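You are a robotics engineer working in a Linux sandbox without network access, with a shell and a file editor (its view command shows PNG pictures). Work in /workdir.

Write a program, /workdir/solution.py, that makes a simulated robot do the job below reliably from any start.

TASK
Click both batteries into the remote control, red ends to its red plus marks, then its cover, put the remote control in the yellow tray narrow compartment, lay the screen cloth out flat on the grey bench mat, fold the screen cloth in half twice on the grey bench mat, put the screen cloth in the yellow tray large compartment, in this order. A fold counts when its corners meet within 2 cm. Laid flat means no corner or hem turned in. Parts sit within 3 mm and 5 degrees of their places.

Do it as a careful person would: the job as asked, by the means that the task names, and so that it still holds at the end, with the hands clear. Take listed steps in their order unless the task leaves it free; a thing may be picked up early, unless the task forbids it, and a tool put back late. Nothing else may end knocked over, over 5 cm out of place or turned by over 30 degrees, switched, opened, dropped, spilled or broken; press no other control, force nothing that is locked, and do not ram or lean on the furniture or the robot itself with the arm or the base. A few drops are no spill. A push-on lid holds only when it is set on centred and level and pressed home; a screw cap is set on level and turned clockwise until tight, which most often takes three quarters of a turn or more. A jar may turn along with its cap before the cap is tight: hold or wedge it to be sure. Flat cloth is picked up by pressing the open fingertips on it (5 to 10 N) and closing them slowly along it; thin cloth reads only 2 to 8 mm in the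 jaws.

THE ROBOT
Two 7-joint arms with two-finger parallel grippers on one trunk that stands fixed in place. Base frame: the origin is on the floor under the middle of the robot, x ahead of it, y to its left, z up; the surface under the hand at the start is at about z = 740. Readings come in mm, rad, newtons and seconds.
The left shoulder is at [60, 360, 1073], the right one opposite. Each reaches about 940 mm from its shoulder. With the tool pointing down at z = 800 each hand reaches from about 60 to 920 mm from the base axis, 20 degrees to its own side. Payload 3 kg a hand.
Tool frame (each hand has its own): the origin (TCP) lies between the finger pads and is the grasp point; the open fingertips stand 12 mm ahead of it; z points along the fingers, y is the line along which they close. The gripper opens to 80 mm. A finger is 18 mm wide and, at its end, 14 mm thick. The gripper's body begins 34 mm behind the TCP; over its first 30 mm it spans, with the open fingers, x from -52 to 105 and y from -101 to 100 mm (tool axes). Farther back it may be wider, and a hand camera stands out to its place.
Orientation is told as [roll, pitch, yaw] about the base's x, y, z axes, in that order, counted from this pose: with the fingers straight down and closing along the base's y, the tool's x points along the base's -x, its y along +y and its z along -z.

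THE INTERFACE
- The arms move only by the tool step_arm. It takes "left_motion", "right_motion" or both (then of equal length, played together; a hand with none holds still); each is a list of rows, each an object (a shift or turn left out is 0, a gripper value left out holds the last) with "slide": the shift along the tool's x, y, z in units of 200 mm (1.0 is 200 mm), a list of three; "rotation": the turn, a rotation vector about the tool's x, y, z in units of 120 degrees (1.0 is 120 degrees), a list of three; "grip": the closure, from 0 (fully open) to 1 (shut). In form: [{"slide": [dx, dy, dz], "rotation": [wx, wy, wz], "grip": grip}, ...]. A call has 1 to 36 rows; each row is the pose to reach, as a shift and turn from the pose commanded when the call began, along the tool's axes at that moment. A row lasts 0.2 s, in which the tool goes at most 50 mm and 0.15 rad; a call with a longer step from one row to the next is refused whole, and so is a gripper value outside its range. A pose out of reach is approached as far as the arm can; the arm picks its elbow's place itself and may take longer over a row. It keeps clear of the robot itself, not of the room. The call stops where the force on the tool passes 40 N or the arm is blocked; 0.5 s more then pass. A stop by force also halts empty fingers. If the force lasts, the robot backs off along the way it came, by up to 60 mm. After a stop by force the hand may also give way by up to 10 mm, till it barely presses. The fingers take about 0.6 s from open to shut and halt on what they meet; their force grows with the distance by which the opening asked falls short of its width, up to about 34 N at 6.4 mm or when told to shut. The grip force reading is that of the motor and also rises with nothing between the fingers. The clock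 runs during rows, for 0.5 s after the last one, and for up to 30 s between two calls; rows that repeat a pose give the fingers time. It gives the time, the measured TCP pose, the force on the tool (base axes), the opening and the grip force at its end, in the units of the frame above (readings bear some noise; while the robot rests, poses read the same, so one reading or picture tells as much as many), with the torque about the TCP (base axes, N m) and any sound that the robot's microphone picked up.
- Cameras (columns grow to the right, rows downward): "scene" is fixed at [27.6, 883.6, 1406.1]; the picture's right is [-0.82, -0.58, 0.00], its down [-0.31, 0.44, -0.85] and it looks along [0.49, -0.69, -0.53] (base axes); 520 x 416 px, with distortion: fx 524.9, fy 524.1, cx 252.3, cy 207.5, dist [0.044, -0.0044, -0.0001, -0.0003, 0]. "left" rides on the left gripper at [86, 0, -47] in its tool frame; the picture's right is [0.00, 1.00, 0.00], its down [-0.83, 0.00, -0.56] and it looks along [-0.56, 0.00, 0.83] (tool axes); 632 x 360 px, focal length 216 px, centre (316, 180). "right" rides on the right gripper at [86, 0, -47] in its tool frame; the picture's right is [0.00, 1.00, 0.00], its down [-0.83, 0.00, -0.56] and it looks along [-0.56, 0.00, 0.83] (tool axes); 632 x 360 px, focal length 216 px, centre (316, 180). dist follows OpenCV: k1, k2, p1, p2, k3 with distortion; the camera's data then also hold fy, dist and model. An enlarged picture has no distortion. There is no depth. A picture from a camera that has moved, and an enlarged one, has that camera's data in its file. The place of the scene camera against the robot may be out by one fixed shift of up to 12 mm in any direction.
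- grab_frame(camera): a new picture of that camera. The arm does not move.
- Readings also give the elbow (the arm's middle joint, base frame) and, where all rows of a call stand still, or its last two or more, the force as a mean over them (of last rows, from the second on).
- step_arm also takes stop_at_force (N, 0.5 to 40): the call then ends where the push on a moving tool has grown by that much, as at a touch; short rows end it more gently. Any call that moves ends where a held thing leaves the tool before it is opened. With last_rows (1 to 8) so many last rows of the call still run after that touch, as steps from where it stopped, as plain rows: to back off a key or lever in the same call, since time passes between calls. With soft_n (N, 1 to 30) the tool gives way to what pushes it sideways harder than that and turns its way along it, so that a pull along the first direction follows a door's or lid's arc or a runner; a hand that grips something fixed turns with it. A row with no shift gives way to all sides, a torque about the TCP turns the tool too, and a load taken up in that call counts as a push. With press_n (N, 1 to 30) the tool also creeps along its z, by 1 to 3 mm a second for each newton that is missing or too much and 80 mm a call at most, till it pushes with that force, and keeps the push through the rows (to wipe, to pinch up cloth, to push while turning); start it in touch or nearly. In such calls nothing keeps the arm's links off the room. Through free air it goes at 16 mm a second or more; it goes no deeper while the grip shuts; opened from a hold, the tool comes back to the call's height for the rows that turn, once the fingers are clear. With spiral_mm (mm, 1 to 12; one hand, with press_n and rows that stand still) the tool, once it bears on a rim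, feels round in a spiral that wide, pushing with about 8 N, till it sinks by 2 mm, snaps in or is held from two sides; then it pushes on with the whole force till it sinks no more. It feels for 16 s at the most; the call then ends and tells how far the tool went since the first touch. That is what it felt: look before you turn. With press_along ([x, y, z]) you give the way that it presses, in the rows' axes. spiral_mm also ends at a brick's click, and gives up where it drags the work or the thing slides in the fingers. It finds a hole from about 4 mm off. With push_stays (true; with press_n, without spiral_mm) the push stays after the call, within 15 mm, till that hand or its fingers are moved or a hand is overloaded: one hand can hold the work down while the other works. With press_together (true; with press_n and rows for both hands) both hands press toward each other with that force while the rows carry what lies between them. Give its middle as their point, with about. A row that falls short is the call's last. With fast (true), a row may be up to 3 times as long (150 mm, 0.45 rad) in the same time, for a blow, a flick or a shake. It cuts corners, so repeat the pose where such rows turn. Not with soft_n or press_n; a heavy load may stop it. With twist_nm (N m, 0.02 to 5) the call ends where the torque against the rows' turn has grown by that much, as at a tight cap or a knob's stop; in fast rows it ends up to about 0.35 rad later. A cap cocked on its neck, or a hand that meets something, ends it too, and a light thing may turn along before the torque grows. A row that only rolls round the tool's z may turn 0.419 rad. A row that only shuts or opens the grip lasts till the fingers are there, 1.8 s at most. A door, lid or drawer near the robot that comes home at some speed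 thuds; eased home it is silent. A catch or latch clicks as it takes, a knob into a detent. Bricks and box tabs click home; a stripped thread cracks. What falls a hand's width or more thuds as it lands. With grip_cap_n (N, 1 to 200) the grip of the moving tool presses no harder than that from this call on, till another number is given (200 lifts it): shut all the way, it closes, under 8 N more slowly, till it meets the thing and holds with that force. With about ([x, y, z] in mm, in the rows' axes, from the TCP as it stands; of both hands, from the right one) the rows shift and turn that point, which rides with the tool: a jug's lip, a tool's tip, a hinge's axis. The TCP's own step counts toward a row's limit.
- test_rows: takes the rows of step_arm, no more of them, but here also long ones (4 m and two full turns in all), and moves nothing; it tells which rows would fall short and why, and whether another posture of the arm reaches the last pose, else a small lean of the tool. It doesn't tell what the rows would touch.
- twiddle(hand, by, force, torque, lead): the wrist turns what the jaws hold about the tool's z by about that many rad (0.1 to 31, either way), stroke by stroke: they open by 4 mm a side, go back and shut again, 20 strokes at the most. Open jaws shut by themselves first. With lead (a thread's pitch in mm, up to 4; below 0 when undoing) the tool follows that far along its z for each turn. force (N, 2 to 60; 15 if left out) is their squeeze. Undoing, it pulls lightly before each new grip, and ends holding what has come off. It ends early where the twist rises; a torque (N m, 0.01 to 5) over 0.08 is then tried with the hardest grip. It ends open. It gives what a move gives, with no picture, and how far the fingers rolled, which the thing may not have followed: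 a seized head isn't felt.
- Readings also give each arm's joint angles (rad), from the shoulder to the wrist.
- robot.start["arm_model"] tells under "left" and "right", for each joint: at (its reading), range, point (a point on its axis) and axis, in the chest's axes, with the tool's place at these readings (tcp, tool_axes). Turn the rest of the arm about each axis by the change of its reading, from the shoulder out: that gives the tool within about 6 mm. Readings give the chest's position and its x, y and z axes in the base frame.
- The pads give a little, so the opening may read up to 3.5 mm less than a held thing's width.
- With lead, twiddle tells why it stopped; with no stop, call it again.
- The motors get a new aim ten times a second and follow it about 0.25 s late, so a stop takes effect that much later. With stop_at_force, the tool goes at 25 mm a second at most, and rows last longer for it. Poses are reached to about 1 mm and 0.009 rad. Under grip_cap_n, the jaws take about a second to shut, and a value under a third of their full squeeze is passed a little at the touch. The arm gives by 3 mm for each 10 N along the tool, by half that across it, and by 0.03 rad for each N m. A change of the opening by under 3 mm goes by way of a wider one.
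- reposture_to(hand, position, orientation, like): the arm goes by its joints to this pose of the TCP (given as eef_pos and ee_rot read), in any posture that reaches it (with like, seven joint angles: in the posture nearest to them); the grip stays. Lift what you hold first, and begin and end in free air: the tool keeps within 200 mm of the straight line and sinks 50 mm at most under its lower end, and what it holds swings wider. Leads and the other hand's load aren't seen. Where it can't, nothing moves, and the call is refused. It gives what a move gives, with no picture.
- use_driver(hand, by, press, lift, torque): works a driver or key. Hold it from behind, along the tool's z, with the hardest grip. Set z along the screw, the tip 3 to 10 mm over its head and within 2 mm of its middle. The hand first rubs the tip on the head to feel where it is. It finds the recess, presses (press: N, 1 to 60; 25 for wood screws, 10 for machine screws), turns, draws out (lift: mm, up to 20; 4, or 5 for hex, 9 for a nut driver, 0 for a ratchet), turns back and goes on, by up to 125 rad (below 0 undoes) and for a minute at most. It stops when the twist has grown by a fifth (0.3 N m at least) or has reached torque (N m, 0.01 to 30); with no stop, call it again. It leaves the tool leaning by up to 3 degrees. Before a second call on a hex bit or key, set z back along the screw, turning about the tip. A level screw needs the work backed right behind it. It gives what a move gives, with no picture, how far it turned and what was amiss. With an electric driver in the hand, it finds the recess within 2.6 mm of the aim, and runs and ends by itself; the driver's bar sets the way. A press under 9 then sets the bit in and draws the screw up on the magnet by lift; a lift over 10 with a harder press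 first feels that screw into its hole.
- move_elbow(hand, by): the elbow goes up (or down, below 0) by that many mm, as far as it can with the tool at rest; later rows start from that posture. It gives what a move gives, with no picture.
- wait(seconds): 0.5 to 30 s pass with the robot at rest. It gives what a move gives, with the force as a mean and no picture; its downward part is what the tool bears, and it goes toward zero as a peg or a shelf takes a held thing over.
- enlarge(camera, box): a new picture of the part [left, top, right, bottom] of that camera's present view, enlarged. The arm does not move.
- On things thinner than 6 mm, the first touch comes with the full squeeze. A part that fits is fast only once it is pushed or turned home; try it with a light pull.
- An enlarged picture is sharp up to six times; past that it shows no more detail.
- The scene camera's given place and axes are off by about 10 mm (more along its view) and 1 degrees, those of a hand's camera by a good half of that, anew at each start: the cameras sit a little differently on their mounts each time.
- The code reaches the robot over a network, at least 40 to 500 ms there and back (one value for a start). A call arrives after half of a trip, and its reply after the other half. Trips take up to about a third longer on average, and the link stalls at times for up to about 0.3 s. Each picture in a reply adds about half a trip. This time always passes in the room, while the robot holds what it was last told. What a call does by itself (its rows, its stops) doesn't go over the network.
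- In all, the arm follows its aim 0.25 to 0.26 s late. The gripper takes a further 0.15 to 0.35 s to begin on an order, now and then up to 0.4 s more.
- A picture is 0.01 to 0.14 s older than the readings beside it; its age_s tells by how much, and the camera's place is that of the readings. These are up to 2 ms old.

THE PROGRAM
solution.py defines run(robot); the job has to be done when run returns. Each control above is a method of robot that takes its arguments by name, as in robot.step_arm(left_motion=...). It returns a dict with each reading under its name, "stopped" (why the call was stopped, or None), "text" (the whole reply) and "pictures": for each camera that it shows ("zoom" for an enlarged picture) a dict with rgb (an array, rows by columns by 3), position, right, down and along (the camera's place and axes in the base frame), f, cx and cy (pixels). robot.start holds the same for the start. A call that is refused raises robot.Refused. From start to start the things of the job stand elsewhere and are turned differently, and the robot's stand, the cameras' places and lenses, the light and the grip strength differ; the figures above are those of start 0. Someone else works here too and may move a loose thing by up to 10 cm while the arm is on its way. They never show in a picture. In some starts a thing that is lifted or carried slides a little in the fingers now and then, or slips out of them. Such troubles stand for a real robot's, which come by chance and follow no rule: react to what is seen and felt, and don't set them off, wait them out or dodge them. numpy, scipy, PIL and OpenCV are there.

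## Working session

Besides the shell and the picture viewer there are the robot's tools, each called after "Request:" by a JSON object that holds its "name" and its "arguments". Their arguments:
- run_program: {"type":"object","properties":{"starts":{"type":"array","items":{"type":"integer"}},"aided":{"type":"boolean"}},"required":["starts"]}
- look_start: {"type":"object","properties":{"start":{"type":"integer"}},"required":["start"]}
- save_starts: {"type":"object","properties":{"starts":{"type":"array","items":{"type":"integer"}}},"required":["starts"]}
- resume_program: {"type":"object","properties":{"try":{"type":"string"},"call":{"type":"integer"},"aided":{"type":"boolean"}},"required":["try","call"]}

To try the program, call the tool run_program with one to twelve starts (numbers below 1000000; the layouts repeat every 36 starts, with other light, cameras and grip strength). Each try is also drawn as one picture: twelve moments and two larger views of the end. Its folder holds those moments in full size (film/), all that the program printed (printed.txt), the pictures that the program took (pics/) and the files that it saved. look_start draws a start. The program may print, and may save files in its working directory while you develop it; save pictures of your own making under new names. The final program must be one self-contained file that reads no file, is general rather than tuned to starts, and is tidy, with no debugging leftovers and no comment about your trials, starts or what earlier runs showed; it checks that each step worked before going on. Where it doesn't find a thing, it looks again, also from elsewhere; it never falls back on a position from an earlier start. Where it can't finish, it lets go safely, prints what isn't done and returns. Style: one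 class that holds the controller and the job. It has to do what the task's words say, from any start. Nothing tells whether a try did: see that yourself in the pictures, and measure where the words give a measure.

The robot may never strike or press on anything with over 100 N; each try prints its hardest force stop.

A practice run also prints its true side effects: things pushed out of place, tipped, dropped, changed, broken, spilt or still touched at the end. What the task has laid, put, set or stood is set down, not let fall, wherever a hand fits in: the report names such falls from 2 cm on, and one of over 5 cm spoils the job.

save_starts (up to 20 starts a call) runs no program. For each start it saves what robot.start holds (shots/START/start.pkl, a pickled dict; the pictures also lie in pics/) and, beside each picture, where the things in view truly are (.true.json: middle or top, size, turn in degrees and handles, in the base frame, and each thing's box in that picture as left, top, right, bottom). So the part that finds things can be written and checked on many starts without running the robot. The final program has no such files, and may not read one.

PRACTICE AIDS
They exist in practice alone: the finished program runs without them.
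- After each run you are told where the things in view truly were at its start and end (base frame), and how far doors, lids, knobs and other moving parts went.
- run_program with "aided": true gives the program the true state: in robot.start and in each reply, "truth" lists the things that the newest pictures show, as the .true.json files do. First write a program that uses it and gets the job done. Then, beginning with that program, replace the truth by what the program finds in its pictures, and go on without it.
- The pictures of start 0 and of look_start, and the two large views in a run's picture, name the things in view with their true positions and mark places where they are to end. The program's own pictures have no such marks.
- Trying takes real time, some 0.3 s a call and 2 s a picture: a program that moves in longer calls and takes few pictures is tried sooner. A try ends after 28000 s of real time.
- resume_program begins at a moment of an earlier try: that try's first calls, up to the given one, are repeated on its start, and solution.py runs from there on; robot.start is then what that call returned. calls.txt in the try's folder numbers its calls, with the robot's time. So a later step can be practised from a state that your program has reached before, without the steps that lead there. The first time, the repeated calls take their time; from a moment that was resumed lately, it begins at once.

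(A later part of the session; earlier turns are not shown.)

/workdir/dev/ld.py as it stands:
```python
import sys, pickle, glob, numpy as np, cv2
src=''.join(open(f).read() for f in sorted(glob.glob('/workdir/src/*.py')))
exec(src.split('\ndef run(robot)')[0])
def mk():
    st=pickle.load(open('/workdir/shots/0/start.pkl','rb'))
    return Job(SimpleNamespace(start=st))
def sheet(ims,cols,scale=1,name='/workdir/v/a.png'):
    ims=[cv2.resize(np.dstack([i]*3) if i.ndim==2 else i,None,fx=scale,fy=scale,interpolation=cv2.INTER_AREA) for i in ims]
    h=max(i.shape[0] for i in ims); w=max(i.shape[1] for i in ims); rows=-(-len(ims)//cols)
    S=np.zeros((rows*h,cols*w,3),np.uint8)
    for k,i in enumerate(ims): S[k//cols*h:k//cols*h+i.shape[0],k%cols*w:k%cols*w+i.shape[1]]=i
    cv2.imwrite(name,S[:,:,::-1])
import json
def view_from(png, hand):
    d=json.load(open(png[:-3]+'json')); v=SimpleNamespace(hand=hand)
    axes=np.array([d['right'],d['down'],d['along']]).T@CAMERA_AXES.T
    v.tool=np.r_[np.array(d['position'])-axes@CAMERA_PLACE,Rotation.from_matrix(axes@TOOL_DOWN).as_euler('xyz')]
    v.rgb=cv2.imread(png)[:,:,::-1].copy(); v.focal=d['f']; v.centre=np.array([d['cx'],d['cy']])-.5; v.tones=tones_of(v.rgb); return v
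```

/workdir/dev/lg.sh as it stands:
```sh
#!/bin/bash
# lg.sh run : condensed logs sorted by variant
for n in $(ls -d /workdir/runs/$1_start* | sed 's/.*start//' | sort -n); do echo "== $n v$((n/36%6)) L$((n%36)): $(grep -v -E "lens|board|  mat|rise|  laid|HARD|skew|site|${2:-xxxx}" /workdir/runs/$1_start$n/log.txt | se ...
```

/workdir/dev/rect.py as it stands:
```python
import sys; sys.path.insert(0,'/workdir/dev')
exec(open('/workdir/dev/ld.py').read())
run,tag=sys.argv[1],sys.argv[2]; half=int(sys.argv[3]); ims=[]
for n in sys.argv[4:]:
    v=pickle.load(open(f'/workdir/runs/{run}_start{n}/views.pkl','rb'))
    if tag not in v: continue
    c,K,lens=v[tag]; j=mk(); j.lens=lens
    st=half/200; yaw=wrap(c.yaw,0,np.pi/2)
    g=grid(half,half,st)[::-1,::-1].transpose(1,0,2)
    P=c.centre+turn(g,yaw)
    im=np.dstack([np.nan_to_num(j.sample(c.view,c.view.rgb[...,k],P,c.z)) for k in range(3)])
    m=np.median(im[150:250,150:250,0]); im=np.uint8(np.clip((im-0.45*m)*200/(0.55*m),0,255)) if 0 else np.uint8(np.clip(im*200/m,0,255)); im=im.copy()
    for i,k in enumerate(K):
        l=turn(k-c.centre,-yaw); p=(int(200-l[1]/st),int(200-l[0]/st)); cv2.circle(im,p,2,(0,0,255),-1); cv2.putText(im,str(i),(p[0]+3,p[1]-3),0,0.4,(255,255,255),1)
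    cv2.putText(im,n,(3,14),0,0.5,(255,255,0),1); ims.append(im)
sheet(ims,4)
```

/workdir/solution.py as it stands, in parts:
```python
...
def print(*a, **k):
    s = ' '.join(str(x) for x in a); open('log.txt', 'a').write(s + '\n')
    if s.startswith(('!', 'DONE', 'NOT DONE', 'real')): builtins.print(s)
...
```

Request:
{"name": "run_program", "arguments": {"starts": [1086,1115,1132,1119,1179,1169,1212,1199,1259,1243,1263,1285], "aided": true}}

```text
start 1086: the program ran to its end; ended at 215 s after 131 calls; force stops 0; side effects: none; picture: runs/053_start1086/film.png
truly, at the start (base frame, mm): remote control middle [396.0, -265.0, 761.0], turned 91.0 degrees; battery middle [460.0, -205.0, 755.0], turned 91.0 degrees; battery middle [496.0, -204.0, 755.0], turned -89.0 degrees; battery cover middle [478.0, -315.0, 757.0], turned 85.0 degrees; yellow tray narrow compartment top [565.0, 399.0, 744.0], turned -105.0 degrees; screen cloth middle [483.0, 176.0, 753.0], its own corners [[363.0, 74.0, 741.0], [574.0, 70.0, 741.0], [595.0, 266.0, 743.0], [377.0, 276.0, 742.0]], 43% lying open; grey bench mat top [480.0, 160.0, 740.0], turned 0.0 degrees; yellow tray large compartment top [417.0, 439.0, 744.0], turned -105.0 degrees; red loom middle [570.0, -386.0, 743.0]; yellow loom middle [670.0, -386.0, 743.0]; remote board middle [438.0, -265.0, 745.0], turned 1.0 degrees; red plug middle [593.0, -468.0, 745.0], turned -95.0 degrees; yellow plug middle [647.0, -468.0, 745.0], turned -76.0 degrees; red plug middle [547.0, -468.0, 745.0], turned -85.0 degrees; yellow plug middle [693.0, -468.0, 745.0], turned -109.0 degrees
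truly, at the end (base frame, mm): remote control middle [396.0, -265.0, 761.0], turned 91.0 degrees; battery middle [460.0, -205.0, 755.0], turned 91.0 degrees; battery middle [496.0, -204.0, 755.0], turned -89.0 degrees; battery cover middle [478.0, -315.0, 757.0], turned 85.0 degrees; yellow tray narrow compartment top [565.0, 400.0, 744.0], turned -105.0 degrees; screen cloth middle [403.0, 443.0, 750.0], its own corners [[303.0, 406.0, 745.0], [308.0, 412.0, 750.0], [303.0, 404.0, 749.0], [308.0, 404.0, 747.0]], 26% lying open; grey bench mat top [480.0, 160.0, 740.0], turned 0.0 degrees; yellow tray large compartment top [417.0, 440.0, 744.0], turned -105.0 degrees; yellow tray middle [460.0, 429.0, 752.0], turned -105.0 degrees; red plug middle [547.0, -468.0, 745.0], turned -85.0 degrees; pilot bulb middle [550.0, 660.0, 765.0], turned -90.0 degrees; red loom middle [570.0, -386.0, 743.0]; control knob middle [595.0, 660.0, 756.0], turned -40.0 degrees; remote board middle [438.0, -265.0, 745.0], turned 1.0 degrees; red plug middle [593.0, -468.0, 745.0], turned -95.0 degrees; fuse cap middle [647.0, 670.0, 761.0], turned -90.0 degrees
! strip (6 10) (5 -1)
! quarter (14 6) (11 1) (3 5) max 15 [168. 154.]
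! turned (-9 -9) (6 -1) (3 4) max 18 [158. 162.]
! tray (-8 2) (2 1) (0 5) max 9 [168. 160.]
DONE [-15.  -1.] 555

start 1115: the program ran to its end; ended at 212 s after 123 calls; force stops 0; side effects: none; picture: runs/053_start1115/film.png
truly, at the start (base frame, mm): remote control middle [456.0, -308.0, 761.0], turned -165.0 degrees; battery middle [381.0, -260.0, 755.0], turned -165.0 degrees; battery middle [372.0, -225.0, 755.0], turned 15.0 degrees; battery cover middle [483.0, -216.0, 757.0], turned -171.0 degrees; yellow tray narrow compartment top [591.0, 453.0, 744.0], turned -87.0 degrees; screen cloth middle [539.0, 72.0, 753.0], its own corners [[446.0, -55.0, 741.0], [652.0, -11.0, 741.0], [627.0, 186.0, 744.0], [413.0, 145.0, 742.0]], 43% lying open; grey bench mat top [480.0, 111.0, 740.0], turned 0.0 degrees; yellow tray large compartment top [438.0, 446.0, 744.0], turned -87.0 degrees; red loom middle [570.0, -436.0, 743.0]; remote board middle [445.0, -267.0, 745.0], turned 105.0 degrees; yellow loom middle [670.0, -436.0, 743.0]; red plug middle [547.0, -518.0, 745.0], turned -85.0 degrees; red plug middle [593.0, -518.0, 745.0], turned -95.0 degrees; yellow plug middle [647.0, -518.0, 745.0], turned -76.0 degrees; yellow plug middle [693.0, -518.0, 745.0], turned -109.0 degrees; yellow tray middle [482.0, 448.0, 752.0], turned -87.0 degrees
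truly, at the end (base frame, mm): remote control middle [456.0, -308.0, 761.0], turned -165.0 degrees; battery middle [381.0, -260.0, 755.0], turned -165.0 degrees; battery middle [372.0, -225.0, 755.0], turned 15.0 degrees; battery cover middle [483.0, -216.0, 757.0], turned -171.0 degrees; yellow tray narrow compartment top [591.0, 453.0, 744.0], turned -87.0 degrees; screen cloth middle [493.0, 87.0, 746.0], its own corners [[446.0, 5.0, 741.0], [442.0, -6.0, 744.0], [433.0, -10.0, 743.0], [441.0, 2.0, 743.0]], 27% lying open; grey bench mat top [480.0, 111.0, 740.0], turned 0.0 degrees; yellow tray large compartment top [438.0, 446.0, 744.0], turned -87.0 degrees; red loom middle [570.0, -436.0, 743.0]; red plug middle [547.0, -518.0, 745.0], turned -85.0 degrees; remote board middle [445.0, -267.0, 745.0], turned 105.0 degrees; red plug middle [593.0, -518.0, 745.0], turned -95.0 degrees; yellow plug middle [647.0, -518.0, 745.0], turned -76.0 degrees; yellow loom middle [670.0, -436.0, 743.0]; yellow plug middle [693.0, -518.0, 745.0], turned -109.0 degrees
! strip (8 10) (7 0)
! quarter (16 -3) (11 -15) (1 -5) max 19 [170. 155.]
! turned (11 -4) (10 -15) (1 -5) max 18 [165. 156.]
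! tray (10 -6) (12 -16) (2 -6) max 20 [166. 154.]
DONE [  39. -365.] 456

start 1132: the program ran to its end; ended at 250 s after 137 calls; force stops 0; side effects: none; picture: runs/053_start1132/film.png
truly, at the start (base frame, mm): remote control middle [453.0, -298.0, 761.0], turned -89.0 degrees; battery middle [389.0, -359.0, 755.0], turned -89.0 degrees; battery middle [353.0, -360.0, 755.0], turned 91.0 degrees; battery cover middle [370.0, -249.0, 757.0], turned -95.0 degrees; yellow tray narrow compartment top [642.0, 380.0, 744.0], turned -102.0 degrees; screen cloth middle [537.0, 122.0, 753.0], its own corners [[411.0, 29.0, 741.0], [620.0, 9.0, 741.0], [655.0, 204.0, 743.0], [439.0, 229.0, 742.0]], 43% lying open; grey bench mat top [480.0, 111.0, 740.0], turned 0.0 degrees; yellow tray large compartment top [492.0, 413.0, 744.0], turned -102.0 degrees; red loom middle [570.0, -436.0, 743.0]; yellow loom middle [670.0, -436.0, 743.0]; remote board middle [411.0, -299.0, 745.0], turned -179.0 degrees; red plug middle [547.0, -518.0, 745.0], turned -85.0 degrees; red plug middle [593.0, -518.0, 745.0], turned -95.0 degrees; yellow plug middle [647.0, -518.0, 745.0], turned -76.0 degrees; yellow plug middle [693.0, -518.0, 745.0], turned -109.0 degrees; yellow tray middle [536.0, 403.0, 752.0], turned -102.0 degrees
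truly, at the end (base frame, mm): remote control middle [453.0, -298.0, 761.0], turned -89.0 degrees; battery middle [389.0, -359.0, 755.0], turned -89.0 degrees; battery middle [353.0, -360.0, 755.0], turned 91.0 degrees; battery cover middle [370.0, -249.0, 757.0], turned -95.0 degrees; yellow tray narrow compartment top [643.0, 389.0, 744.0], turned -103.0 degrees; screen cloth middle [488.0, 424.0, 752.0], its own corners [[413.0, 382.0, 745.0], [386.0, 372.0, 747.0], [381.0, 373.0, 745.0], [405.0, 379.0, 746.0]], 28% lying open; grey bench mat top [480.0, 111.0, 740.0], turned 0.0 degrees; yellow tray large compartment top [493.0, 424.0, 744.0], turned -103.0 degrees; yellow tray middle [537.0, 414.0, 752.0], turned -103.0 degrees; pilot bulb middle [550.0, 610.0, 765.0], turned -90.0 degrees; control knob middle [595.0, 610.0, 756.0], turned -40.0 degrees; screening can middle [700.0, 607.0, 778.0], turned -90.0 degrees; fuse cap middle [647.0, 620.0, 761.0], turned -90.0 degrees; remote board middle [411.0, -299.0, 745.0], turned -179.0 degrees; red loom middle [570.0, -436.0, 743.0]; red plug middle [547.0, -518.0, 745.0], turned -85.0 degrees
! strip (6 7) (5 -1)
! quarter (21 -21) (10 -29) (3 -7) max 30 [173. 154.]
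! turned (17 -24) (10 -30) (3 -7) max 32 [166. 155.]
! tray (19 -22) (19 -27) (6 -7) max 33 [179. 159.]
DONE [-12.  10.] 721

start 1119: the program ran to its end; ended at 222 s after 131 calls; force stops 0; side effects: none; picture: runs/053_start1119/film.png
truly, at the start (base frame, mm): remote control middle [483.0, -230.0, 761.0], turned -173.0 degrees; battery middle [416.0, -173.0, 755.0], turned -173.0 degrees; battery middle [412.0, -137.0, 755.0], turned 7.0 degrees; battery cover middle [523.0, -142.0, 757.0], turned -179.0 degrees; yellow tray narrow compartment top [622.0, 398.0, 744.0], turned -90.0 degrees; screen cloth middle [527.0, 87.0, 753.0], its own corners [[438.0, -42.0, 741.0], [642.0, 8.0, 741.0], [612.0, 203.0, 744.0], [399.0, 156.0, 742.0]], 43% lying open; grey bench mat top [480.0, 111.0, 740.0], turned 0.0 degrees; yellow tray large compartment top [468.0, 398.0, 744.0], turned -90.0 degrees; remote board middle [478.0, -188.0, 745.0], turned 97.0 degrees; red loom middle [570.0, -436.0, 743.0]; red plug middle [547.0, -518.0, 745.0], turned -85.0 degrees; yellow tray middle [513.0, 398.0, 752.0], turned -90.0 degrees; red plug middle [593.0, -518.0, 745.0], turned -95.0 degrees; yellow loom middle [670.0, -436.0, 743.0]; yellow plug middle [647.0, -518.0, 745.0], turned -76.0 degrees; yellow plug middle [693.0, -518.0, 745.0], turned -109.0 degrees
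truly, at the end (base frame, mm): remote control middle [483.0, -230.0, 761.0], turned -173.0 degrees; battery middle [416.0, -173.0, 755.0], turned -173.0 degrees; battery middle [412.0, -137.0, 755.0], turned 7.0 degrees; battery cover middle [523.0, -142.0, 757.0], turned -179.0 degrees; yellow tray narrow compartment top [622.0, 398.0, 744.0], turned -90.0 degrees; screen cloth middle [496.0, 97.0, 745.0], its own corners [[458.0, 4.0, 741.0], [435.0, 9.0, 745.0], [446.0, -5.0, 741.0], [460.0, 8.0, 743.0]], 28% lying open; grey bench mat top [480.0, 111.0, 740.0], turned 0.0 degrees; yellow tray large compartment top [468.0, 398.0, 744.0], turned -90.0 degrees; red loom middle [570.0, -436.0, 743.0]; red plug middle [547.0, -518.0, 745.0], turned -85.0 degrees; red plug middle [593.0, -518.0, 745.0], turned -95.0 degrees; yellow plug middle [647.0, -518.0, 745.0], turned -76.0 degrees; yellow loom middle [670.0, -436.0, 743.0]; remote board middle [478.0, -188.0, 745.0], turned 97.0 degrees; yellow plug middle [693.0, -518.0, 745.0], turned -109.0 degrees; yellow tray middle [513.0, 398.0, 752.0], turned -90.0 degrees
! strip (7 10) (6 -2)
! quarter (-1 -12) (5 -12) (-2 3) max 16 [171. 159.]
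! turned (-13 -21) (4 -13) (-3 4) max 26 [159. 166.]
! tray (-10 -21) (6 -14) (-3 3) max 25 [158. 164.]
DONE [  27. -308.] 538

start 1179: the program ran to its end; ended at 276 s after 143 calls; force stops 0; side effects: none; picture: runs/053_start1179/film.png
truly, at the start (base frame, mm): remote control middle [380.0, -349.0, 761.0], turned 174.0 degrees; battery middle [327.0, -279.0, 755.0], turned 174.0 degrees; battery middle [331.0, -243.0, 755.0], turned -6.0 degrees; battery cover middle [439.0, -273.0, 757.0], turned 168.0 degrees; yellow tray narrow compartment top [678.0, 380.0, 744.0], turned -88.0 degrees; screen cloth middle [538.0, 107.0, 753.0], its own corners [[428.0, -6.0, 741.0], [638.0, 8.0, 741.0], [641.0, 206.0, 744.0], [423.0, 196.0, 742.0]], 42% lying open; grey bench mat top [480.0, 111.0, 740.0], turned 0.0 degrees; yellow tray large compartment top [524.0, 375.0, 744.0], turned -88.0 degrees; remote board middle [384.0, -308.0, 745.0], turned 84.0 degrees; red loom middle [570.0, -436.0, 743.0]; red plug middle [547.0, -518.0, 745.0], turned -85.0 degrees; red plug middle [593.0, -518.0, 745.0], turned -95.0 degrees; yellow loom middle [670.0, -436.0, 743.0]; yellow plug middle [647.0, -518.0, 745.0], turned -76.0 degrees; yellow tray middle [569.0, 376.0, 752.0], turned -88.0 degrees; yellow plug middle [693.0, -518.0, 745.0], turned -109.0 degrees
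truly, at the end (base frame, mm): remote control middle [380.0, -349.0, 761.0], turned 174.0 degrees; battery middle [327.0, -279.0, 755.0], turned 174.0 degrees; battery middle [331.0, -243.0, 755.0], turned -6.0 degrees; battery cover middle [439.0, -273.0, 757.0], turned 168.0 degrees; yellow tray narrow compartment top [678.0, 380.0, 744.0], turned -88.0 degrees; screen cloth middle [522.0, 375.0, 756.0], its own corners [[585.0, 436.0, 746.0], [598.0, 460.0, 767.0], [601.0, 460.0, 748.0], [583.0, 445.0, 748.0]], 19% lying open; grey bench mat top [480.0, 111.0, 740.0], turned 0.0 degrees; yellow tray large compartment top [524.0, 375.0, 744.0], turned -88.0 degrees; yellow tray middle [569.0, 376.0, 752.0], turned -88.0 degrees; screening can middle [700.0, 607.0, 778.0], turned -90.0 degrees; control knob middle [595.0, 610.0, 756.0], turned -40.0 degrees; pilot bulb middle [550.0, 610.0, 765.0], turned -90.0 degrees; fuse cap middle [647.0, 620.0, 761.0], turned -90.0 degrees; remote board middle [384.0, -308.0, 745.0], turned 84.0 degrees; red loom middle [570.0, -436.0, 743.0]; red plug middle [547.0, -518.0, 745.0], turned -85.0 degrees
! strip (7 8) (6 -1)
! quarter (10 -16) (19 -15) (12 9) max 25 [177. 157.]
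! turned (15 -12) (20 -16) (13 9) max 26 [176. 160.]
! tray (25 -12) (25 -15) (9 2) max 29 [164. 160.]
DONE [-14.   8.] 657

start 1169: the program ran to its end; ended at 258 s after 153 calls; force stops 0; side effects: none; picture: runs/053_start1169/film.png
truly, at the start (base frame, mm): remote control middle [503.0, -124.0, 761.0], turned 12.0 degrees; battery middle [576.0, -175.0, 755.0], turned 12.0 degrees; battery middle [583.0, -210.0, 755.0], turned -168.0 degrees; battery cover middle [471.0, -214.0, 757.0], turned 6.0 degrees; yellow tray narrow compartment top [573.0, 455.0, 744.0], turned -108.0 degrees; screen cloth middle [520.0, 158.0, 753.0], its own corners [[434.0, 27.0, 741.0], [637.0, 82.0, 741.0], [602.0, 276.0, 744.0], [390.0, 224.0, 742.0]], 43% lying open; grey bench mat top [480.0, 210.0, 740.0], turned 0.0 degrees; yellow tray large compartment top [427.0, 501.0, 744.0], turned -108.0 degrees; red loom middle [570.0, -336.0, 743.0]; remote board middle [512.0, -165.0, 745.0], turned -78.0 degrees; yellow loom middle [670.0, -336.0, 743.0]; red plug middle [593.0, -418.0, 745.0], turned -95.0 degrees; red plug middle [547.0, -418.0, 745.0], turned -85.0 degrees; yellow plug middle [647.0, -418.0, 745.0], turned -76.0 degrees; yellow tray middle [469.0, 488.0, 752.0], turned -108.0 degrees; yellow plug middle [693.0, -418.0, 745.0], turned -109.0 degrees
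truly, at the end (base frame, mm): remote control middle [503.0, -124.0, 761.0], turned 12.0 degrees; battery middle [576.0, -175.0, 755.0], turned 12.0 degrees; battery middle [583.0, -210.0, 755.0], turned -168.0 degrees; battery cover middle [471.0, -214.0, 757.0], turned 6.0 degrees; screen cloth middle [430.0, 495.0, 752.0], its own corners [[505.0, 546.0, 745.0], [527.0, 567.0, 750.0], [529.0, 564.0, 749.0], [498.0, 552.0, 755.0]], 25% lying open; grey bench mat top [480.0, 210.0, 740.0], turned 0.0 degrees; yellow tray large compartment top [427.0, 501.0, 744.0], turned -108.0 degrees; yellow tray middle [469.0, 488.0, 752.0], turned -108.0 degrees; red plug middle [547.0, -418.0, 745.0], turned -85.0 degrees; control knob middle [595.0, 710.0, 756.0], turned -40.0 degrees; red plug middle [593.0, -418.0, 745.0], turned -95.0 degrees; red loom middle [570.0, -336.0, 743.0]; screening can middle [700.0, 707.0, 778.0], turned -90.0 degrees; yellow plug middle [647.0, -418.0, 745.0], turned -76.0 degrees; fittings board middle [625.0, 755.0, 750.0], turned -90.0 degrees; screening can middle [700.0, 755.0, 778.0], turned -90.0 degrees
! strip (7 10) (6 2)
! quarter (20 -5) (18 -5) (10 23) max 29 [173. 158.]
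! turned (25 -1) (22 -4) (12 22) max 28 [171. 160.]
! tray (24 -19) (21 -21) (5 8) max 33 [165. 162.]
DONE [-2. -6.] 612

start 1212: the program ran to its end; ended at 262 s after 136 calls; force stops 0; side effects: none; picture: runs/053_start1212/film.png
truly, at the start (base frame, mm): remote control middle [476.0, -255.0, 761.0], turned -164.0 degrees; battery middle [400.0, -210.0, 755.0], turned -164.0 degrees; battery middle [390.0, -175.0, 755.0], turned 16.0 degrees; battery cover middle [501.0, -162.0, 757.0], turned -170.0 degrees; yellow tray narrow compartment top [651.0, 422.0, 744.0], turned -82.0 degrees; screen cloth middle [471.0, 96.0, 753.0], its own corners [[372.0, -26.0, 741.0], [580.0, 7.0, 741.0], [565.0, 205.0, 743.0], [349.0, 175.0, 742.0]], 43% lying open; grey bench mat top [480.0, 111.0, 740.0], turned 0.0 degrees; yellow tray large compartment top [499.0, 400.0, 744.0], turned -82.0 degrees; remote board middle [464.0, -215.0, 745.0], turned 106.0 degrees; red loom middle [570.0, -436.0, 743.0]; yellow loom middle [670.0, -436.0, 743.0]; red plug middle [547.0, -518.0, 745.0], turned -85.0 degrees; red plug middle [593.0, -518.0, 745.0], turned -95.0 degrees; yellow plug middle [647.0, -518.0, 745.0], turned -76.0 degrees; yellow plug middle [693.0, -518.0, 745.0], turned -109.0 degrees; yellow tray middle [544.0, 406.0, 752.0], turned -82.0 degrees
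truly, at the end (base frame, mm): remote control middle [476.0, -255.0, 761.0], turned -164.0 degrees; battery middle [400.0, -210.0, 755.0], turned -164.0 degrees; battery middle [390.0, -175.0, 755.0], turned 16.0 degrees; battery cover middle [501.0, -162.0, 757.0], turned -170.0 degrees; screen cloth middle [501.0, 412.0, 751.0], its own corners [[452.0, 330.0, 745.0], [436.0, 318.0, 748.0], [429.0, 322.0, 745.0], [447.0, 331.0, 746.0]], 26% lying open; grey bench mat top [480.0, 111.0, 740.0], turned 0.0 degrees; yellow tray large compartment top [499.0, 400.0, 744.0], turned -82.0 degrees; yellow tray middle [544.0, 406.0, 752.0], turned -82.0 degrees; pilot bulb middle [550.0, 610.0, 765.0], turned -90.0 degrees; control knob middle [595.0, 610.0, 756.0], turned -40.0 degrees; screening can middle [700.0, 607.0, 778.0], turned -90.0 degrees; fuse cap middle [647.0, 620.0, 761.0], turned -90.0 degrees; control knob middle [597.0, 655.0, 756.0], turned -125.0 degrees; screening can middle [700.0, 655.0, 778.0], turned -90.0 degrees; red loom middle [570.0, -436.0, 743.0]; fittings board middle [625.0, 655.0, 750.0], turned -90.0 degrees
! strip (6 6) (6 0)
! quarter (19 -18) (9 -27) (0 -5) max 29 [174. 157.]
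! turned (14 -23) (9 -28) (0 -6) max 30 [166. 157.]
! tray (10 -17) (5 -24) (-2 -5) max 24 [166. 160.]
DONE [-1.  7.] 711

start 1199: the program ran to its end; ended at 223 s after 135 calls; force stops 0; side effects: none; picture: runs/053_start1199/film.png
truly, at the start (base frame, mm): remote control middle [374.0, -143.0, 761.0], turned -8.0 degrees; battery middle [425.0, -215.0, 755.0], turned -8.0 degrees; battery middle [420.0, -250.0, 755.0], turned 172.0 degrees; battery cover middle [313.0, -217.0, 757.0], turned -14.0 degrees; yellow tray narrow compartment top [600.0, 436.0, 744.0], turned -86.0 degrees; screen cloth middle [495.0, 66.0, 753.0], its own corners [[377.0, -38.0, 741.0], [588.0, -39.0, 741.0], [605.0, 158.0, 744.0], [387.0, 164.0, 742.0]], 43% lying open; grey bench mat top [480.0, 111.0, 740.0], turned 0.0 degrees; yellow tray large compartment top [447.0, 425.0, 744.0], turned -86.0 degrees; red loom middle [570.0, -436.0, 743.0]; yellow loom middle [670.0, -436.0, 743.0]; red plug middle [593.0, -518.0, 745.0], turned -95.0 degrees; red plug middle [547.0, -518.0, 745.0], turned -85.0 degrees; yellow plug middle [647.0, -518.0, 745.0], turned -76.0 degrees; yellow plug middle [693.0, -518.0, 745.0], turned -109.0 degrees; remote board middle [368.0, -184.0, 745.0], turned -98.0 degrees
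truly, at the end (base frame, mm): remote control middle [374.0, -143.0, 761.0], turned -8.0 degrees; battery middle [425.0, -215.0, 755.0], turned -8.0 degrees; battery middle [420.0, -250.0, 755.0], turned 172.0 degrees; battery cover middle [313.0, -217.0, 757.0], turned -14.0 degrees; yellow tray narrow compartment top [600.0, 436.0, 744.0], turned -86.0 degrees; screen cloth middle [447.0, 427.0, 748.0], its own corners [[375.0, 346.0, 745.0], [377.0, 346.0, 749.0], [378.0, 334.0, 745.0], [378.0, 361.0, 747.0]], 28% lying open; grey bench mat top [480.0, 111.0, 740.0], turned 0.0 degrees; yellow tray large compartment top [447.0, 425.0, 744.0], turned -86.0 degrees; yellow tray middle [491.0, 428.0, 752.0], turned -86.0 degrees; pilot bulb middle [550.0, 610.0, 765.0], turned -90.0 degrees; control knob middle [595.0, 610.0, 756.0], turned -40.0 degrees; fuse cap middle [647.0, 620.0, 761.0], turned -90.0 degrees; screening can middle [700.0, 607.0, 778.0], turned -90.0 degrees; control knob middle [597.0, 655.0, 756.0], turned -125.0 degrees; fittings board middle [625.0, 655.0, 750.0], turned -90.0 degrees; red loom middle [570.0, -436.0, 743.0]
! strip (6 7) (6 2)
! quarter (14 2) (11 -2) (-14 2) max 28 [172. 160.]
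! turned (5 -5) (11 -2) (-13 2) max 24 [169. 162.]
! tray (0 2) (12 2) (-15 4) max 27 [173. 163.]
DONE [-2. -0.] 601

start 1259: the program ran to its end; ended at 253 s after 130 calls; force stops 0; side effects: none; picture: runs/053_start1259/film.png
truly, at the start (base frame, mm): remote control middle [456.0, -308.0, 761.0], turned -165.0 degrees; battery middle [381.0, -260.0, 755.0], turned -165.0 degrees; battery middle [372.0, -225.0, 755.0], turned 15.0 degrees; battery cover middle [483.0, -216.0, 757.0], turned -171.0 degrees; yellow tray narrow compartment top [591.0, 453.0, 744.0], turned -87.0 degrees; screen cloth middle [539.0, 72.0, 753.0], its own corners [[446.0, -55.0, 741.0], [652.0, -11.0, 741.0], [627.0, 186.0, 744.0], [413.0, 145.0, 742.0]], 43% lying open; grey bench mat top [480.0, 111.0, 740.0], turned 0.0 degrees; yellow tray large compartment top [438.0, 446.0, 744.0], turned -87.0 degrees; remote board middle [445.0, -267.0, 745.0], turned 105.0 degrees; red loom middle [570.0, -436.0, 743.0]; red plug middle [547.0, -518.0, 745.0], turned -85.0 degrees; red plug middle [593.0, -518.0, 745.0], turned -95.0 degrees; yellow loom middle [670.0, -436.0, 743.0]; yellow plug middle [647.0, -518.0, 745.0], turned -76.0 degrees; yellow plug middle [693.0, -518.0, 745.0], turned -109.0 degrees
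truly, at the end (base frame, mm): remote control middle [456.0, -308.0, 761.0], turned -165.0 degrees; battery middle [381.0, -260.0, 755.0], turned -165.0 degrees; battery middle [372.0, -225.0, 755.0], turned 15.0 degrees; battery cover middle [483.0, -216.0, 757.0], turned -171.0 degrees; yellow tray narrow compartment top [591.0, 453.0, 744.0], turned -87.0 degrees; screen cloth middle [437.0, 446.0, 751.0], its own corners [[362.0, 381.0, 745.0], [361.0, 370.0, 749.0], [364.0, 350.0, 745.0], [374.0, 381.0, 746.0]], 29% lying open; grey bench mat top [480.0, 111.0, 740.0], turned 0.0 degrees; yellow tray large compartment top [437.0, 446.0, 744.0], turned -87.0 degrees; yellow tray middle [482.0, 448.0, 752.0], turned -87.0 degrees; pilot bulb middle [550.0, 610.0, 765.0], turned -90.0 degrees; control knob middle [595.0, 610.0, 756.0], turned -40.0 degrees; fuse cap middle [647.0, 620.0, 761.0], turned -90.0 degrees; screening can middle [700.0, 607.0, 778.0], turned -90.0 degrees; control knob middle [597.0, 655.0, 756.0], turned -125.0 degrees; fittings board middle [625.0, 655.0, 750.0], turned -90.0 degrees; smoothing capacitor middle [647.0, 685.0, 778.0], turned -90.0 degrees
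! strip (8 10) (6 -2)
! quarter (43 17) (25 4) (-3 12) max 46 [181. 160.]
! turned (21 4) (24 3) (-4 12) max 30 [171. 161.]
! tray (11 -1) (31 1) (1 12) max 33 [178. 166.]
DONE [-2. -5.] 600

start 1243: the program ran to its end; ended at 289 s after 140 calls; force stops 0; side effects: none; picture: runs/053_start1243/film.png
truly, at the start (base frame, mm): remote control middle [487.0, -283.0, 761.0], turned 162.0 degrees; battery middle [451.0, -203.0, 755.0], turned 162.0 degrees; battery middle [462.0, -169.0, 755.0], turned -18.0 degrees; battery cover middle [560.0, -221.0, 757.0], turned 156.0 degrees; yellow tray narrow compartment top [640.0, 424.0, 744.0], turned -73.0 degrees; screen cloth middle [456.0, 85.0, 753.0], its own corners [[388.0, -57.0, 741.0], [583.0, 24.0, 741.0], [522.0, 212.0, 743.0], [319.0, 133.0, 742.0]], 43% lying open; grey bench mat top [480.0, 111.0, 740.0], turned 0.0 degrees; yellow tray large compartment top [493.0, 378.0, 744.0], turned -73.0 degrees; remote board middle [500.0, -243.0, 745.0], turned 72.0 degrees; red loom middle [570.0, -436.0, 743.0]; yellow loom middle [670.0, -436.0, 743.0]; red plug middle [547.0, -518.0, 745.0], turned -85.0 degrees; red plug middle [593.0, -518.0, 745.0], turned -95.0 degrees; yellow plug middle [647.0, -518.0, 745.0], turned -76.0 degrees; yellow plug middle [693.0, -518.0, 745.0], turned -109.0 degrees; yellow tray middle [536.0, 391.0, 752.0], turned -73.0 degrees
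truly, at the end (base frame, mm): remote control middle [487.0, -283.0, 761.0], turned 162.0 degrees; battery middle [451.0, -203.0, 755.0], turned 162.0 degrees; battery middle [462.0, -169.0, 755.0], turned -18.0 degrees; battery cover middle [560.0, -221.0, 757.0], turned 156.0 degrees; yellow tray narrow compartment top [640.0, 424.0, 744.0], turned -73.0 degrees; screen cloth middle [488.0, 377.0, 749.0], its own corners [[427.0, 296.0, 745.0], [427.0, 297.0, 750.0], [432.0, 275.0, 745.0], [445.0, 284.0, 745.0]], 29% lying open; grey bench mat top [480.0, 111.0, 740.0], turned 0.0 degrees; yellow tray large compartment top [493.0, 378.0, 744.0], turned -73.0 degrees; yellow tray middle [536.0, 391.0, 752.0], turned -73.0 degrees; pilot bulb middle [550.0, 610.0, 765.0], turned -90.0 degrees; control knob middle [595.0, 610.0, 756.0], turned -40.0 degrees; screening can middle [700.0, 607.0, 778.0], turned -90.0 degrees; fuse cap middle [647.0, 620.0, 761.0], turned -90.0 degrees; control knob middle [597.0, 655.0, 756.0], turned -125.0 degrees; red loom middle [570.0, -436.0, 743.0]; red plug middle [547.0, -518.0, 745.0], turned -85.0 degrees
! strip (7 10) (5 -3)
! quarter (18 8) (13 4) (10 17) max 20 [170. 160.]
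! turned (-5 -4) (12 4) (7 17) max 24 [167. 160.]
! tray (-1 0) (22 0) (16 15) max 23 [171. 166.]
DONE [-9. -3.] 800

start 1263: the program ran to its end; ended at 214 s after 129 calls; force stops 0; side effects: none; picture: runs/053_start1263/film.png
truly, at the start (base frame, mm): remote control middle [483.0, -230.0, 761.0], turned -173.0 degrees; battery middle [416.0, -173.0, 755.0], turned -173.0 degrees; battery middle [412.0, -137.0, 755.0], turned 7.0 degrees; battery cover middle [523.0, -142.0, 757.0], turned -179.0 degrees; yellow tray narrow compartment top [622.0, 398.0, 744.0], turned -90.0 degrees; screen cloth middle [527.0, 87.0, 753.0], its own corners [[438.0, -42.0, 741.0], [642.0, 8.0, 741.0], [612.0, 203.0, 744.0], [399.0, 156.0, 742.0]], 43% lying open; grey bench mat top [480.0, 111.0, 740.0], turned 0.0 degrees; yellow tray large compartment top [468.0, 398.0, 744.0], turned -90.0 degrees; remote board middle [478.0, -188.0, 745.0], turned 97.0 degrees; yellow tray middle [513.0, 398.0, 752.0], turned -90.0 degrees; red loom middle [570.0, -436.0, 743.0]; yellow loom middle [670.0, -436.0, 743.0]; red plug middle [547.0, -518.0, 745.0], turned -85.0 degrees; red plug middle [593.0, -518.0, 745.0], turned -95.0 degrees; yellow plug middle [647.0, -518.0, 745.0], turned -76.0 degrees; yellow plug middle [693.0, -518.0, 745.0], turned -109.0 degrees
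truly, at the end (base frame, mm): remote control middle [483.0, -230.0, 761.0], turned -173.0 degrees; battery middle [416.0, -173.0, 755.0], turned -173.0 degrees; battery middle [412.0, -137.0, 755.0], turned 7.0 degrees; battery cover middle [523.0, -142.0, 757.0], turned -179.0 degrees; yellow tray narrow compartment top [622.0, 398.0, 744.0], turned -90.0 degrees; screen cloth middle [466.0, 402.0, 752.0], its own corners [[389.0, 327.0, 745.0], [392.0, 328.0, 750.0], [382.0, 332.0, 745.0], [400.0, 334.0, 747.0]], 25% lying open; grey bench mat top [480.0, 111.0, 740.0], turned 0.0 degrees; yellow tray large compartment top [468.0, 398.0, 744.0], turned -90.0 degrees; yellow tray middle [513.0, 398.0, 752.0], turned -90.0 degrees; pilot bulb middle [550.0, 610.0, 765.0], turned -90.0 degrees; control knob middle [595.0, 610.0, 756.0], turned -40.0 degrees; fuse cap middle [647.0, 620.0, 761.0], turned -90.0 degrees; screening can middle [700.0, 607.0, 778.0], turned -90.0 degrees; red loom middle [570.0, -436.0, 743.0]; red plug middle [547.0, -518.0, 745.0], turned -85.0 degrees; control knob middle [597.0, 655.0, 756.0], turned -125.0 degrees
! strip (6 10) (6 2)
! quarter (11 11) (7 -3) (3 14) max 18 [170. 161.]
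! turned (3 3) (5 -5) (1 13) max 18 [163. 164.]
! tray (-1 3) (-5 -7) (-8 11) max 18 [166. 155.]
DONE [-5. -1.] 539

start 1285: the program ran to its end; ended at 236 s after 135 calls; force stops 0; side effects: none; picture: runs/053_start1285/film.png
truly, at the start (base frame, mm): remote control middle [434.0, -270.0, 761.0], turned 153.0 degrees; battery middle [410.0, -185.0, 755.0], turned 153.0 degrees; battery middle [426.0, -153.0, 755.0], turned -27.0 degrees; battery cover middle [516.0, -219.0, 757.0], turned 147.0 degrees; yellow tray narrow compartment top [562.0, 429.0, 744.0], turned -83.0 degrees; screen cloth middle [503.0, 58.0, 753.0], its own corners [[430.0, -82.0, 741.0], [627.0, -7.0, 741.0], [572.0, 183.0, 744.0], [367.0, 110.0, 742.0]], 43% lying open; grey bench mat top [480.0, 111.0, 740.0], turned 0.0 degrees; yellow tray large compartment top [410.0, 409.0, 744.0], turned -83.0 degrees; remote board middle [453.0, -232.0, 745.0], turned 63.0 degrees; red loom middle [570.0, -436.0, 743.0]; red plug middle [547.0, -518.0, 745.0], turned -85.0 degrees; yellow loom middle [670.0, -436.0, 743.0]; red plug middle [593.0, -518.0, 745.0], turned -95.0 degrees; yellow tray middle [454.0, 415.0, 752.0], turned -83.0 degrees; yellow plug middle [647.0, -518.0, 745.0], turned -76.0 degrees; yellow plug middle [693.0, -518.0, 745.0], turned -109.0 degrees
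truly, at the end (base frame, mm): remote control middle [434.0, -270.0, 761.0], turned 153.0 degrees; battery middle [410.0, -185.0, 755.0], turned 153.0 degrees; battery middle [426.0, -153.0, 755.0], turned -27.0 degrees; battery cover middle [516.0, -219.0, 757.0], turned 147.0 degrees; yellow tray narrow compartment top [562.0, 429.0, 744.0], turned -83.0 degrees; screen cloth middle [411.0, 406.0, 755.0], its own corners [[370.0, 316.0, 745.0], [336.0, 345.0, 748.0], [340.0, 331.0, 745.0], [348.0, 329.0, 745.0]], 23% lying open; grey bench mat top [480.0, 111.0, 740.0], turned 0.0 degrees; yellow tray large compartment top [410.0, 409.0, 744.0], turned -83.0 degrees; yellow tray middle [454.0, 415.0, 752.0], turned -83.0 degrees; pilot bulb middle [550.0, 610.0, 765.0], turned -90.0 degrees; control knob middle [595.0, 610.0, 756.0], turned -40.0 degrees; fuse cap middle [647.0, 620.0, 761.0], turned -90.0 degrees; control knob middle [597.0, 655.0, 756.0], turned -125.0 degrees; screening can middle [700.0, 607.0, 778.0], turned -90.0 degrees; red loom middle [570.0, -436.0, 743.0]; red plug middle [547.0, -518.0, 745.0], turned -85.0 degrees
! strip (7 10) (4 1)
! quarter (-21 -31) (-19 -31) (-14 -23) max 37 [165. 152.]
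! turned (-24 -29) (-21 -29) (-15 -21) max 38 [160. 157.]
! tray (-31 -32) (-17 -29) (-14 -21) max 45 [155. 158.]
DONE [-2. -8.] 654
```

```bash
cd /workdir
dev/lg.sh 053 "flat|strip|margin|c3|turned"
```

```text
== 1086 v0 L6: pinch 2.8/22 2.7/7|pinch 2.8/22 2.5/22|call 74|pinch 7.8/22 2.5/9|pinch 7.9/22 2.3/22|c2 low (274 1) (278 -1) (5 3)  [2.5, 2.3]|c2 930 (42 9) (17 9) (7 3) [ 0. -5. -3.] [2.5, 2.3]|c2 762 (14 6) (11 2) (2 4)  [2.5, 2.4]|! quarter (14 6) (11 1) (3 5) max 15 [168. 154.]|call 101|call 111|pinch 3.3/22|! tray (-8 2) (2 1) (0 5) max 9 [168. 160.]|DONE [-15.  -1.] 555|
== 1115 v0 L35: pinch 2.8/27 2.7/27|call 74|pinch 7.0/23 2.1/26|c2 low (274 3) (280 0) (6 2)  [1.9, 2.2]|c2 930 (27 -1) (11 -1) (1 -7) [11.  0.  0.] [1.9, 2.2]|c2 762 (15 -2) (12 -15) (2 -5)  [1.9, 2.2]|! quarter (16 -3) (11 -15) (1 -5) max 19 [170. 155.]|call 99|call 109|pinch 0.3/33|! tray (10 -6) (12 -16) (2 -6) max 20 [166. 154.]|DONE [  39. -365.] 456|
== 1119 v1 L3: pinch 2.6/10 3.3/12|pinch 2.7/7 2.9/7|pinch 2.4/13 2.7/14|call 78|pinch 8.2/23 2.4/15|pinch 8.2/22 2.4/18|c2 low (273 3) (278 -1) (7 4)  [1.9, 2.4]|c2 930 (49 -7) (15 3) (11 0) [18.  4.  4.] [2.0, 2.4]|c2 762 (-1 -12) (5 -11) (-3 3)  [1.9, 2.4]|! quarter (-1 -12) (5 -12) (-2 3) max 16 [171. 159.]|call 105|call 115|pinch 0.0/25|! tray (-10 -21) (6 -14) (-3 3) max 25 [158. 164.]|DONE [  27. -308.] 538|
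== 1132 v1 L16: pinch 2.7/8 2.4/33|pinch 2.7/14 2.4/33|pinch 2.8/16 2.4/33|call 76|pinch 8.0/23 2.6/8|pinch 8.4/23 2.6/15|c2 low (272 -20) (275 -23) (2 -2)  [1.9, 2.2]|c2 930 (29 -19) (4 -24) (1 -7) [ 0. -1. -1.] [1.9, 2.2]|c2 762 (21 -21) (11 -30) (3 -7)  [1.9, 2.2]|! quarter (21 -21) (10 -29) (3 -7) max 30 [173. 154.]|call 103|call 113|pinch 3.5/4|pinch 2.4/6|pinch 2.3/16|! tray (19 -22) (19 -27) (6 -7) max 33 [179. 159.]|DONE [-12.  10.] 721|
== 1169 v2 L17: pinch 2.4/40 2.3/40|call 96|pinch 5.9/30 2.1/40|c2 low (282 -1) (283 -1) (10 4)  [4.9, 2.1]|c2 930 (30 5) (11 9) (6 16) [ 0. -3. -2.] [5.1, 2.1]|c2 762 (21 -4) (18 -4) (9 23)  [4.8, 2.1]|! quarter (20 -5) (18 -5) (10 23) max 29 [173. 158.]|call 121|call 131|pinch 3.5/40|! tray (24 -19) (21 -21) (5 8) max 33 [165. 162.]|DONE [-2. -6.] 612|
== 1179 v2 L27: pinch 2.6/24 2.4/23|call 86|pinch 8.0/22 2.2/26|c2 low (275 2) (282 -1) (9 0)  [1.9, 2.2]|c2 930 (55 -6) (42 0) (7 -5) [20.  4.  7.] [1.9, 2.2]|c2 762 (11 -16) (21 -14) (12 10)  [1.9, 2.2]|! quarter (10 -16) (19 -15) (12 9) max 25 [177. 157.]|call 111|call 121|pinch 4.1/23|! tray (25 -12) (25 -15) (9 2) max 29 [164. 160.]|DONE [-14.   8.] 657|
== 1199 v3 L11: pinch 2.5/19 2.7/11|pinch 2.5/20 2.9/13|pinch 2.5/20 2.9/12|call 78|pinch 7.9/22 4.6/3|pinch 7.9/22 2.0/26|c2 low (271 16) (275 16) (11 4)  [7.8, 1.9]|c2 930 (49 -1) (46 -2) (8 -1) [ 7.  3. 20.] [7.8, 1.7]|c2 762 (15 4) (11 -1) (-14 1)  [7.9, 1.7]|! quarter (14 2) (11 -2) (-14 2) max 28 [172. 160.]|call 105|call 115|pinch 4.4/26|! tray (0 2) (12 2) (-15 4) max 27 [173. 163.]|DONE [-2. -0.] 601|
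== 1212 v3 L24: pinch 2.5/26 2.5/26|call 73|pinch 8.1/25 2.5/8|pinch 8.0/25 2.3/13|pinch 8.0/25 2.4/26|c2 low (275 -16) (279 -15) (3 -2)  [2.1, 2.4]|c2 930 (22 -23) (4 -26) (2 -8) [ 0. -2. -2.] [2.1, 2.4]|c2 762 (20 -17) (10 -27) (0 -5)  [2.0, 2.4]|! quarter (19 -18) (9 -27) (0 -5) max 29 [174. 157.]|call 102|call 112|pinch 7.7/8|pinch 6.9/10|pinch 5.0/26|! tray (10 -17) (5 -24) (-2 -5) max 24 [166. 160.]|DONE [-1.  7.] 711|
== 1243 v4 L19: pinch 2.9/10 2.2/22|pinch 2.9/10 2.2/22|pinch 2.6/23 2.2/22|call 76|pinch 3.8/6 3.1/4|pinch 4.0/7 2.7/4|pinch 2.9/21 2.1/22|c2 low (281 -4) (285 -7) (12 5)  [2.8, 2.1]|c2 930 (21 7) (9 6) (9 12) [ 2. -3. -2.] [2.8, 2.1]|c2 762 (20 10) (13 4) (9 18)  [2.8, 2.1]|! quarter (18 8) (13 4) (10 17) max 20 [170. 160.]|call 105|call 115|pinch 2.2/8|pinch 1.8/14|pinch 1.8/15|! tray (-1 0) (22 0) (16 15) max 23 [171. 166.]|DONE [-9. -3.] 800|
== 1259 v4 L35: pinch 2.2/36 2.7/32|call 74|pinch 2.8/28 1.8/29|c2 low (275 1) (277 -3) (20 2)  [2.9, 1.8]|c2 930 (27 10) (15 1) (17 11) [-26. -20.   6.] [2.9, 1.8]|c2 762 (46 19) (24 3) (-4 12)  [3.1, 1.8]|! quarter (43 17) (25 4) (-3 12) max 46 [181. 160.]|call 99|call 109|pinch 1.6/29|! tray (11 -1) (31 1) (1 12) max 33 [178. 166.]|DONE [-2. -5.] 600|
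== 1263 v5 L3: pinch 2.5/26 2.5/25|call 74|pinch 8.8/22 2.5/25|c2 low (274 -3) (278 -4) (3 5)  [1.8, 2.4]|c2 930 (36 13) (21 -2) (9 9) [ 1. -1. -2.] [1.8, 2.4]|c2 762 (11 11) (7 -3) (3 14)  [2.2, 2.4]|! quarter (11 11) (7 -3) (3 14) max 18 [170. 161.]|call 99|call 109|pinch 5.4/25|! tray (-1 3) (-5 -7) (-8 11) max 18 [166. 155.]|DONE [-5. -1.] 539|
== 1285 v5 L25: pinch 4.4/3 4.8/4|pinch 2.9/4 3.2/7|pinch 2.6/9 3.0/11|call 78|pinch 8.4/21 1.7/8|pinch 8.4/21 1.6/18|c2 low (273 -3) (276 -2) (3 5)  [2.0, 1.5]|c2 930 (53 -27) (40 -28) (24 -22) [29. 24. 10.] [2.0, 1.5]|c2 762 (-19 -30) (-20 -32) (-15 -23)  [2.4, 1.5]|! quarter (-21 -31) (-19 -31) (-14 -23) max 37 [165. 152.]|call 105|call 115|pinch 7.0/16|! tray (-31 -32) (-17 -29) (-14 -21) max 45 [155. 158.]|DONE [-2. -8.] 654|
```

```bash
cd /workdir && python3 - <<'E'
exec(open('/workdir/dev/ld.py').read())
ims=[]
for n in (1086,1115,1119,1132,1169,1179,1199,1212,1243,1259,1263,1285):
    f=sorted(glob.glob(f'/workdir/runs/053_start{n}/pics/*.png'))
    i=[k for k,x in enumerate(f) if x.endswith('scene.png')][1]
    im=cv2.imread(f[i+1])[:,:,::-1].copy(); cv2.putText(im,str(n),(3,20),0,0.7,(255,255,0),2); ims.append(im)
print(ims[0].shape); sheet(ims,4,0.8)
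E
```

```text
(417, 520, 3)
```

View /workdir/v/a.png

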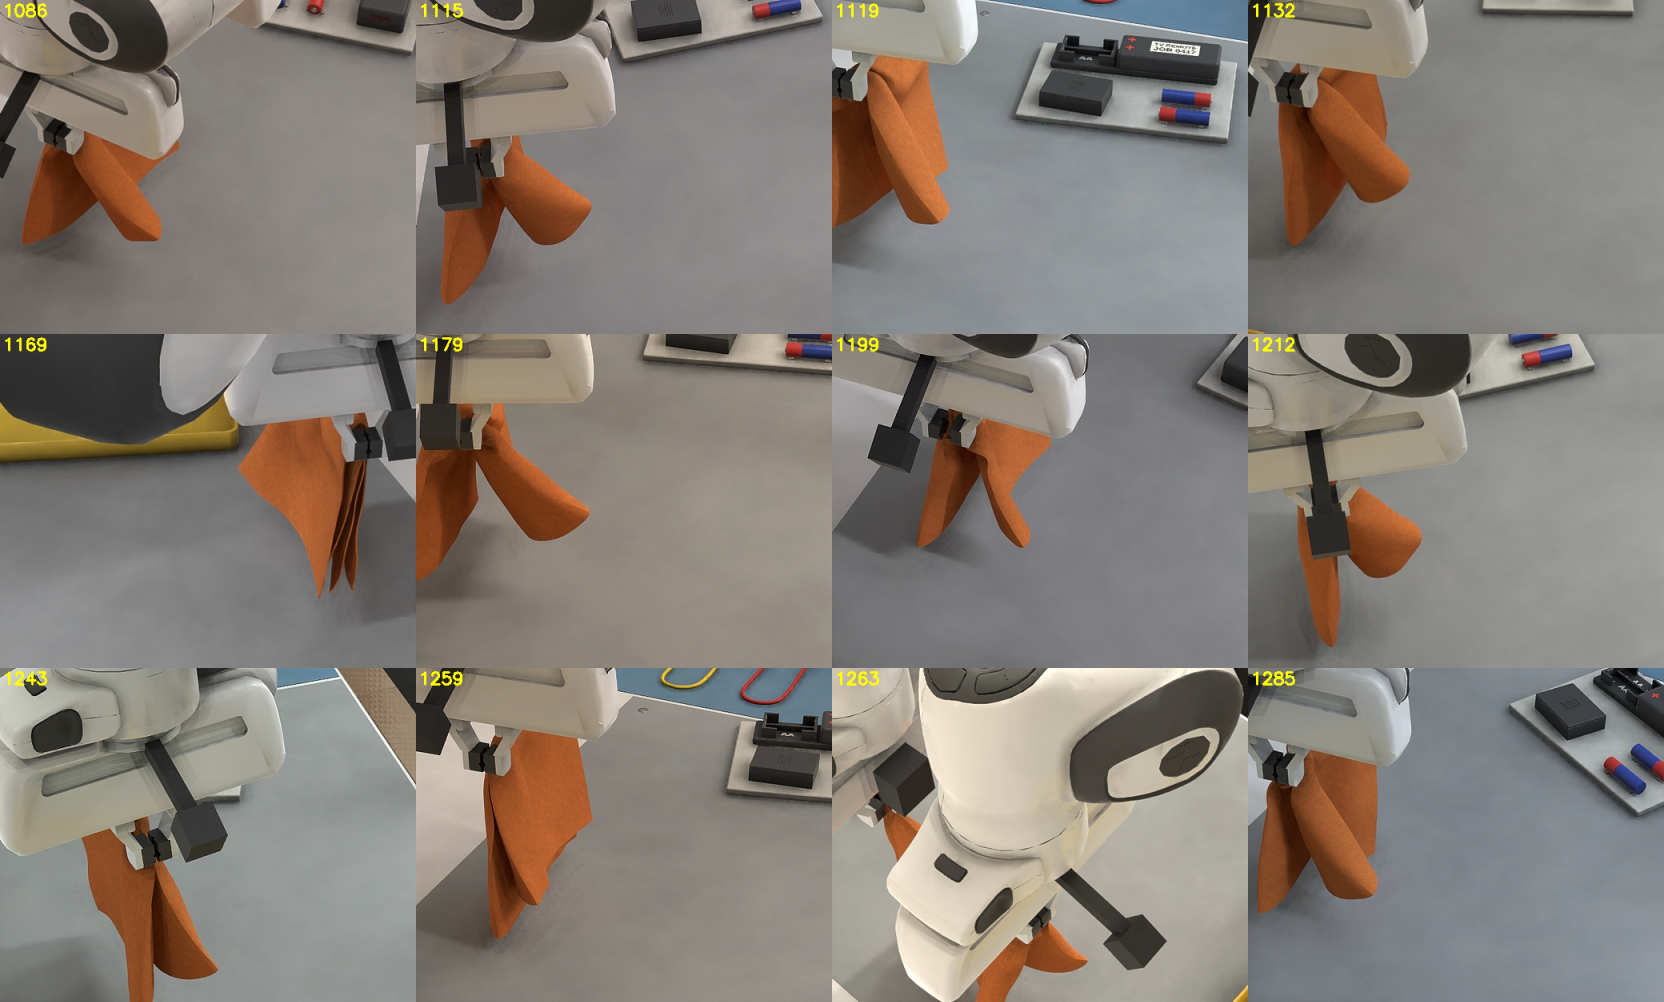

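```bash
cd /workdir && python3 dev/rect.py 053 quarter 120 1086 1115 1119 1132 1169 1179 1199 1212 1243 1259 1263 1285
```

```text
(no output)
```

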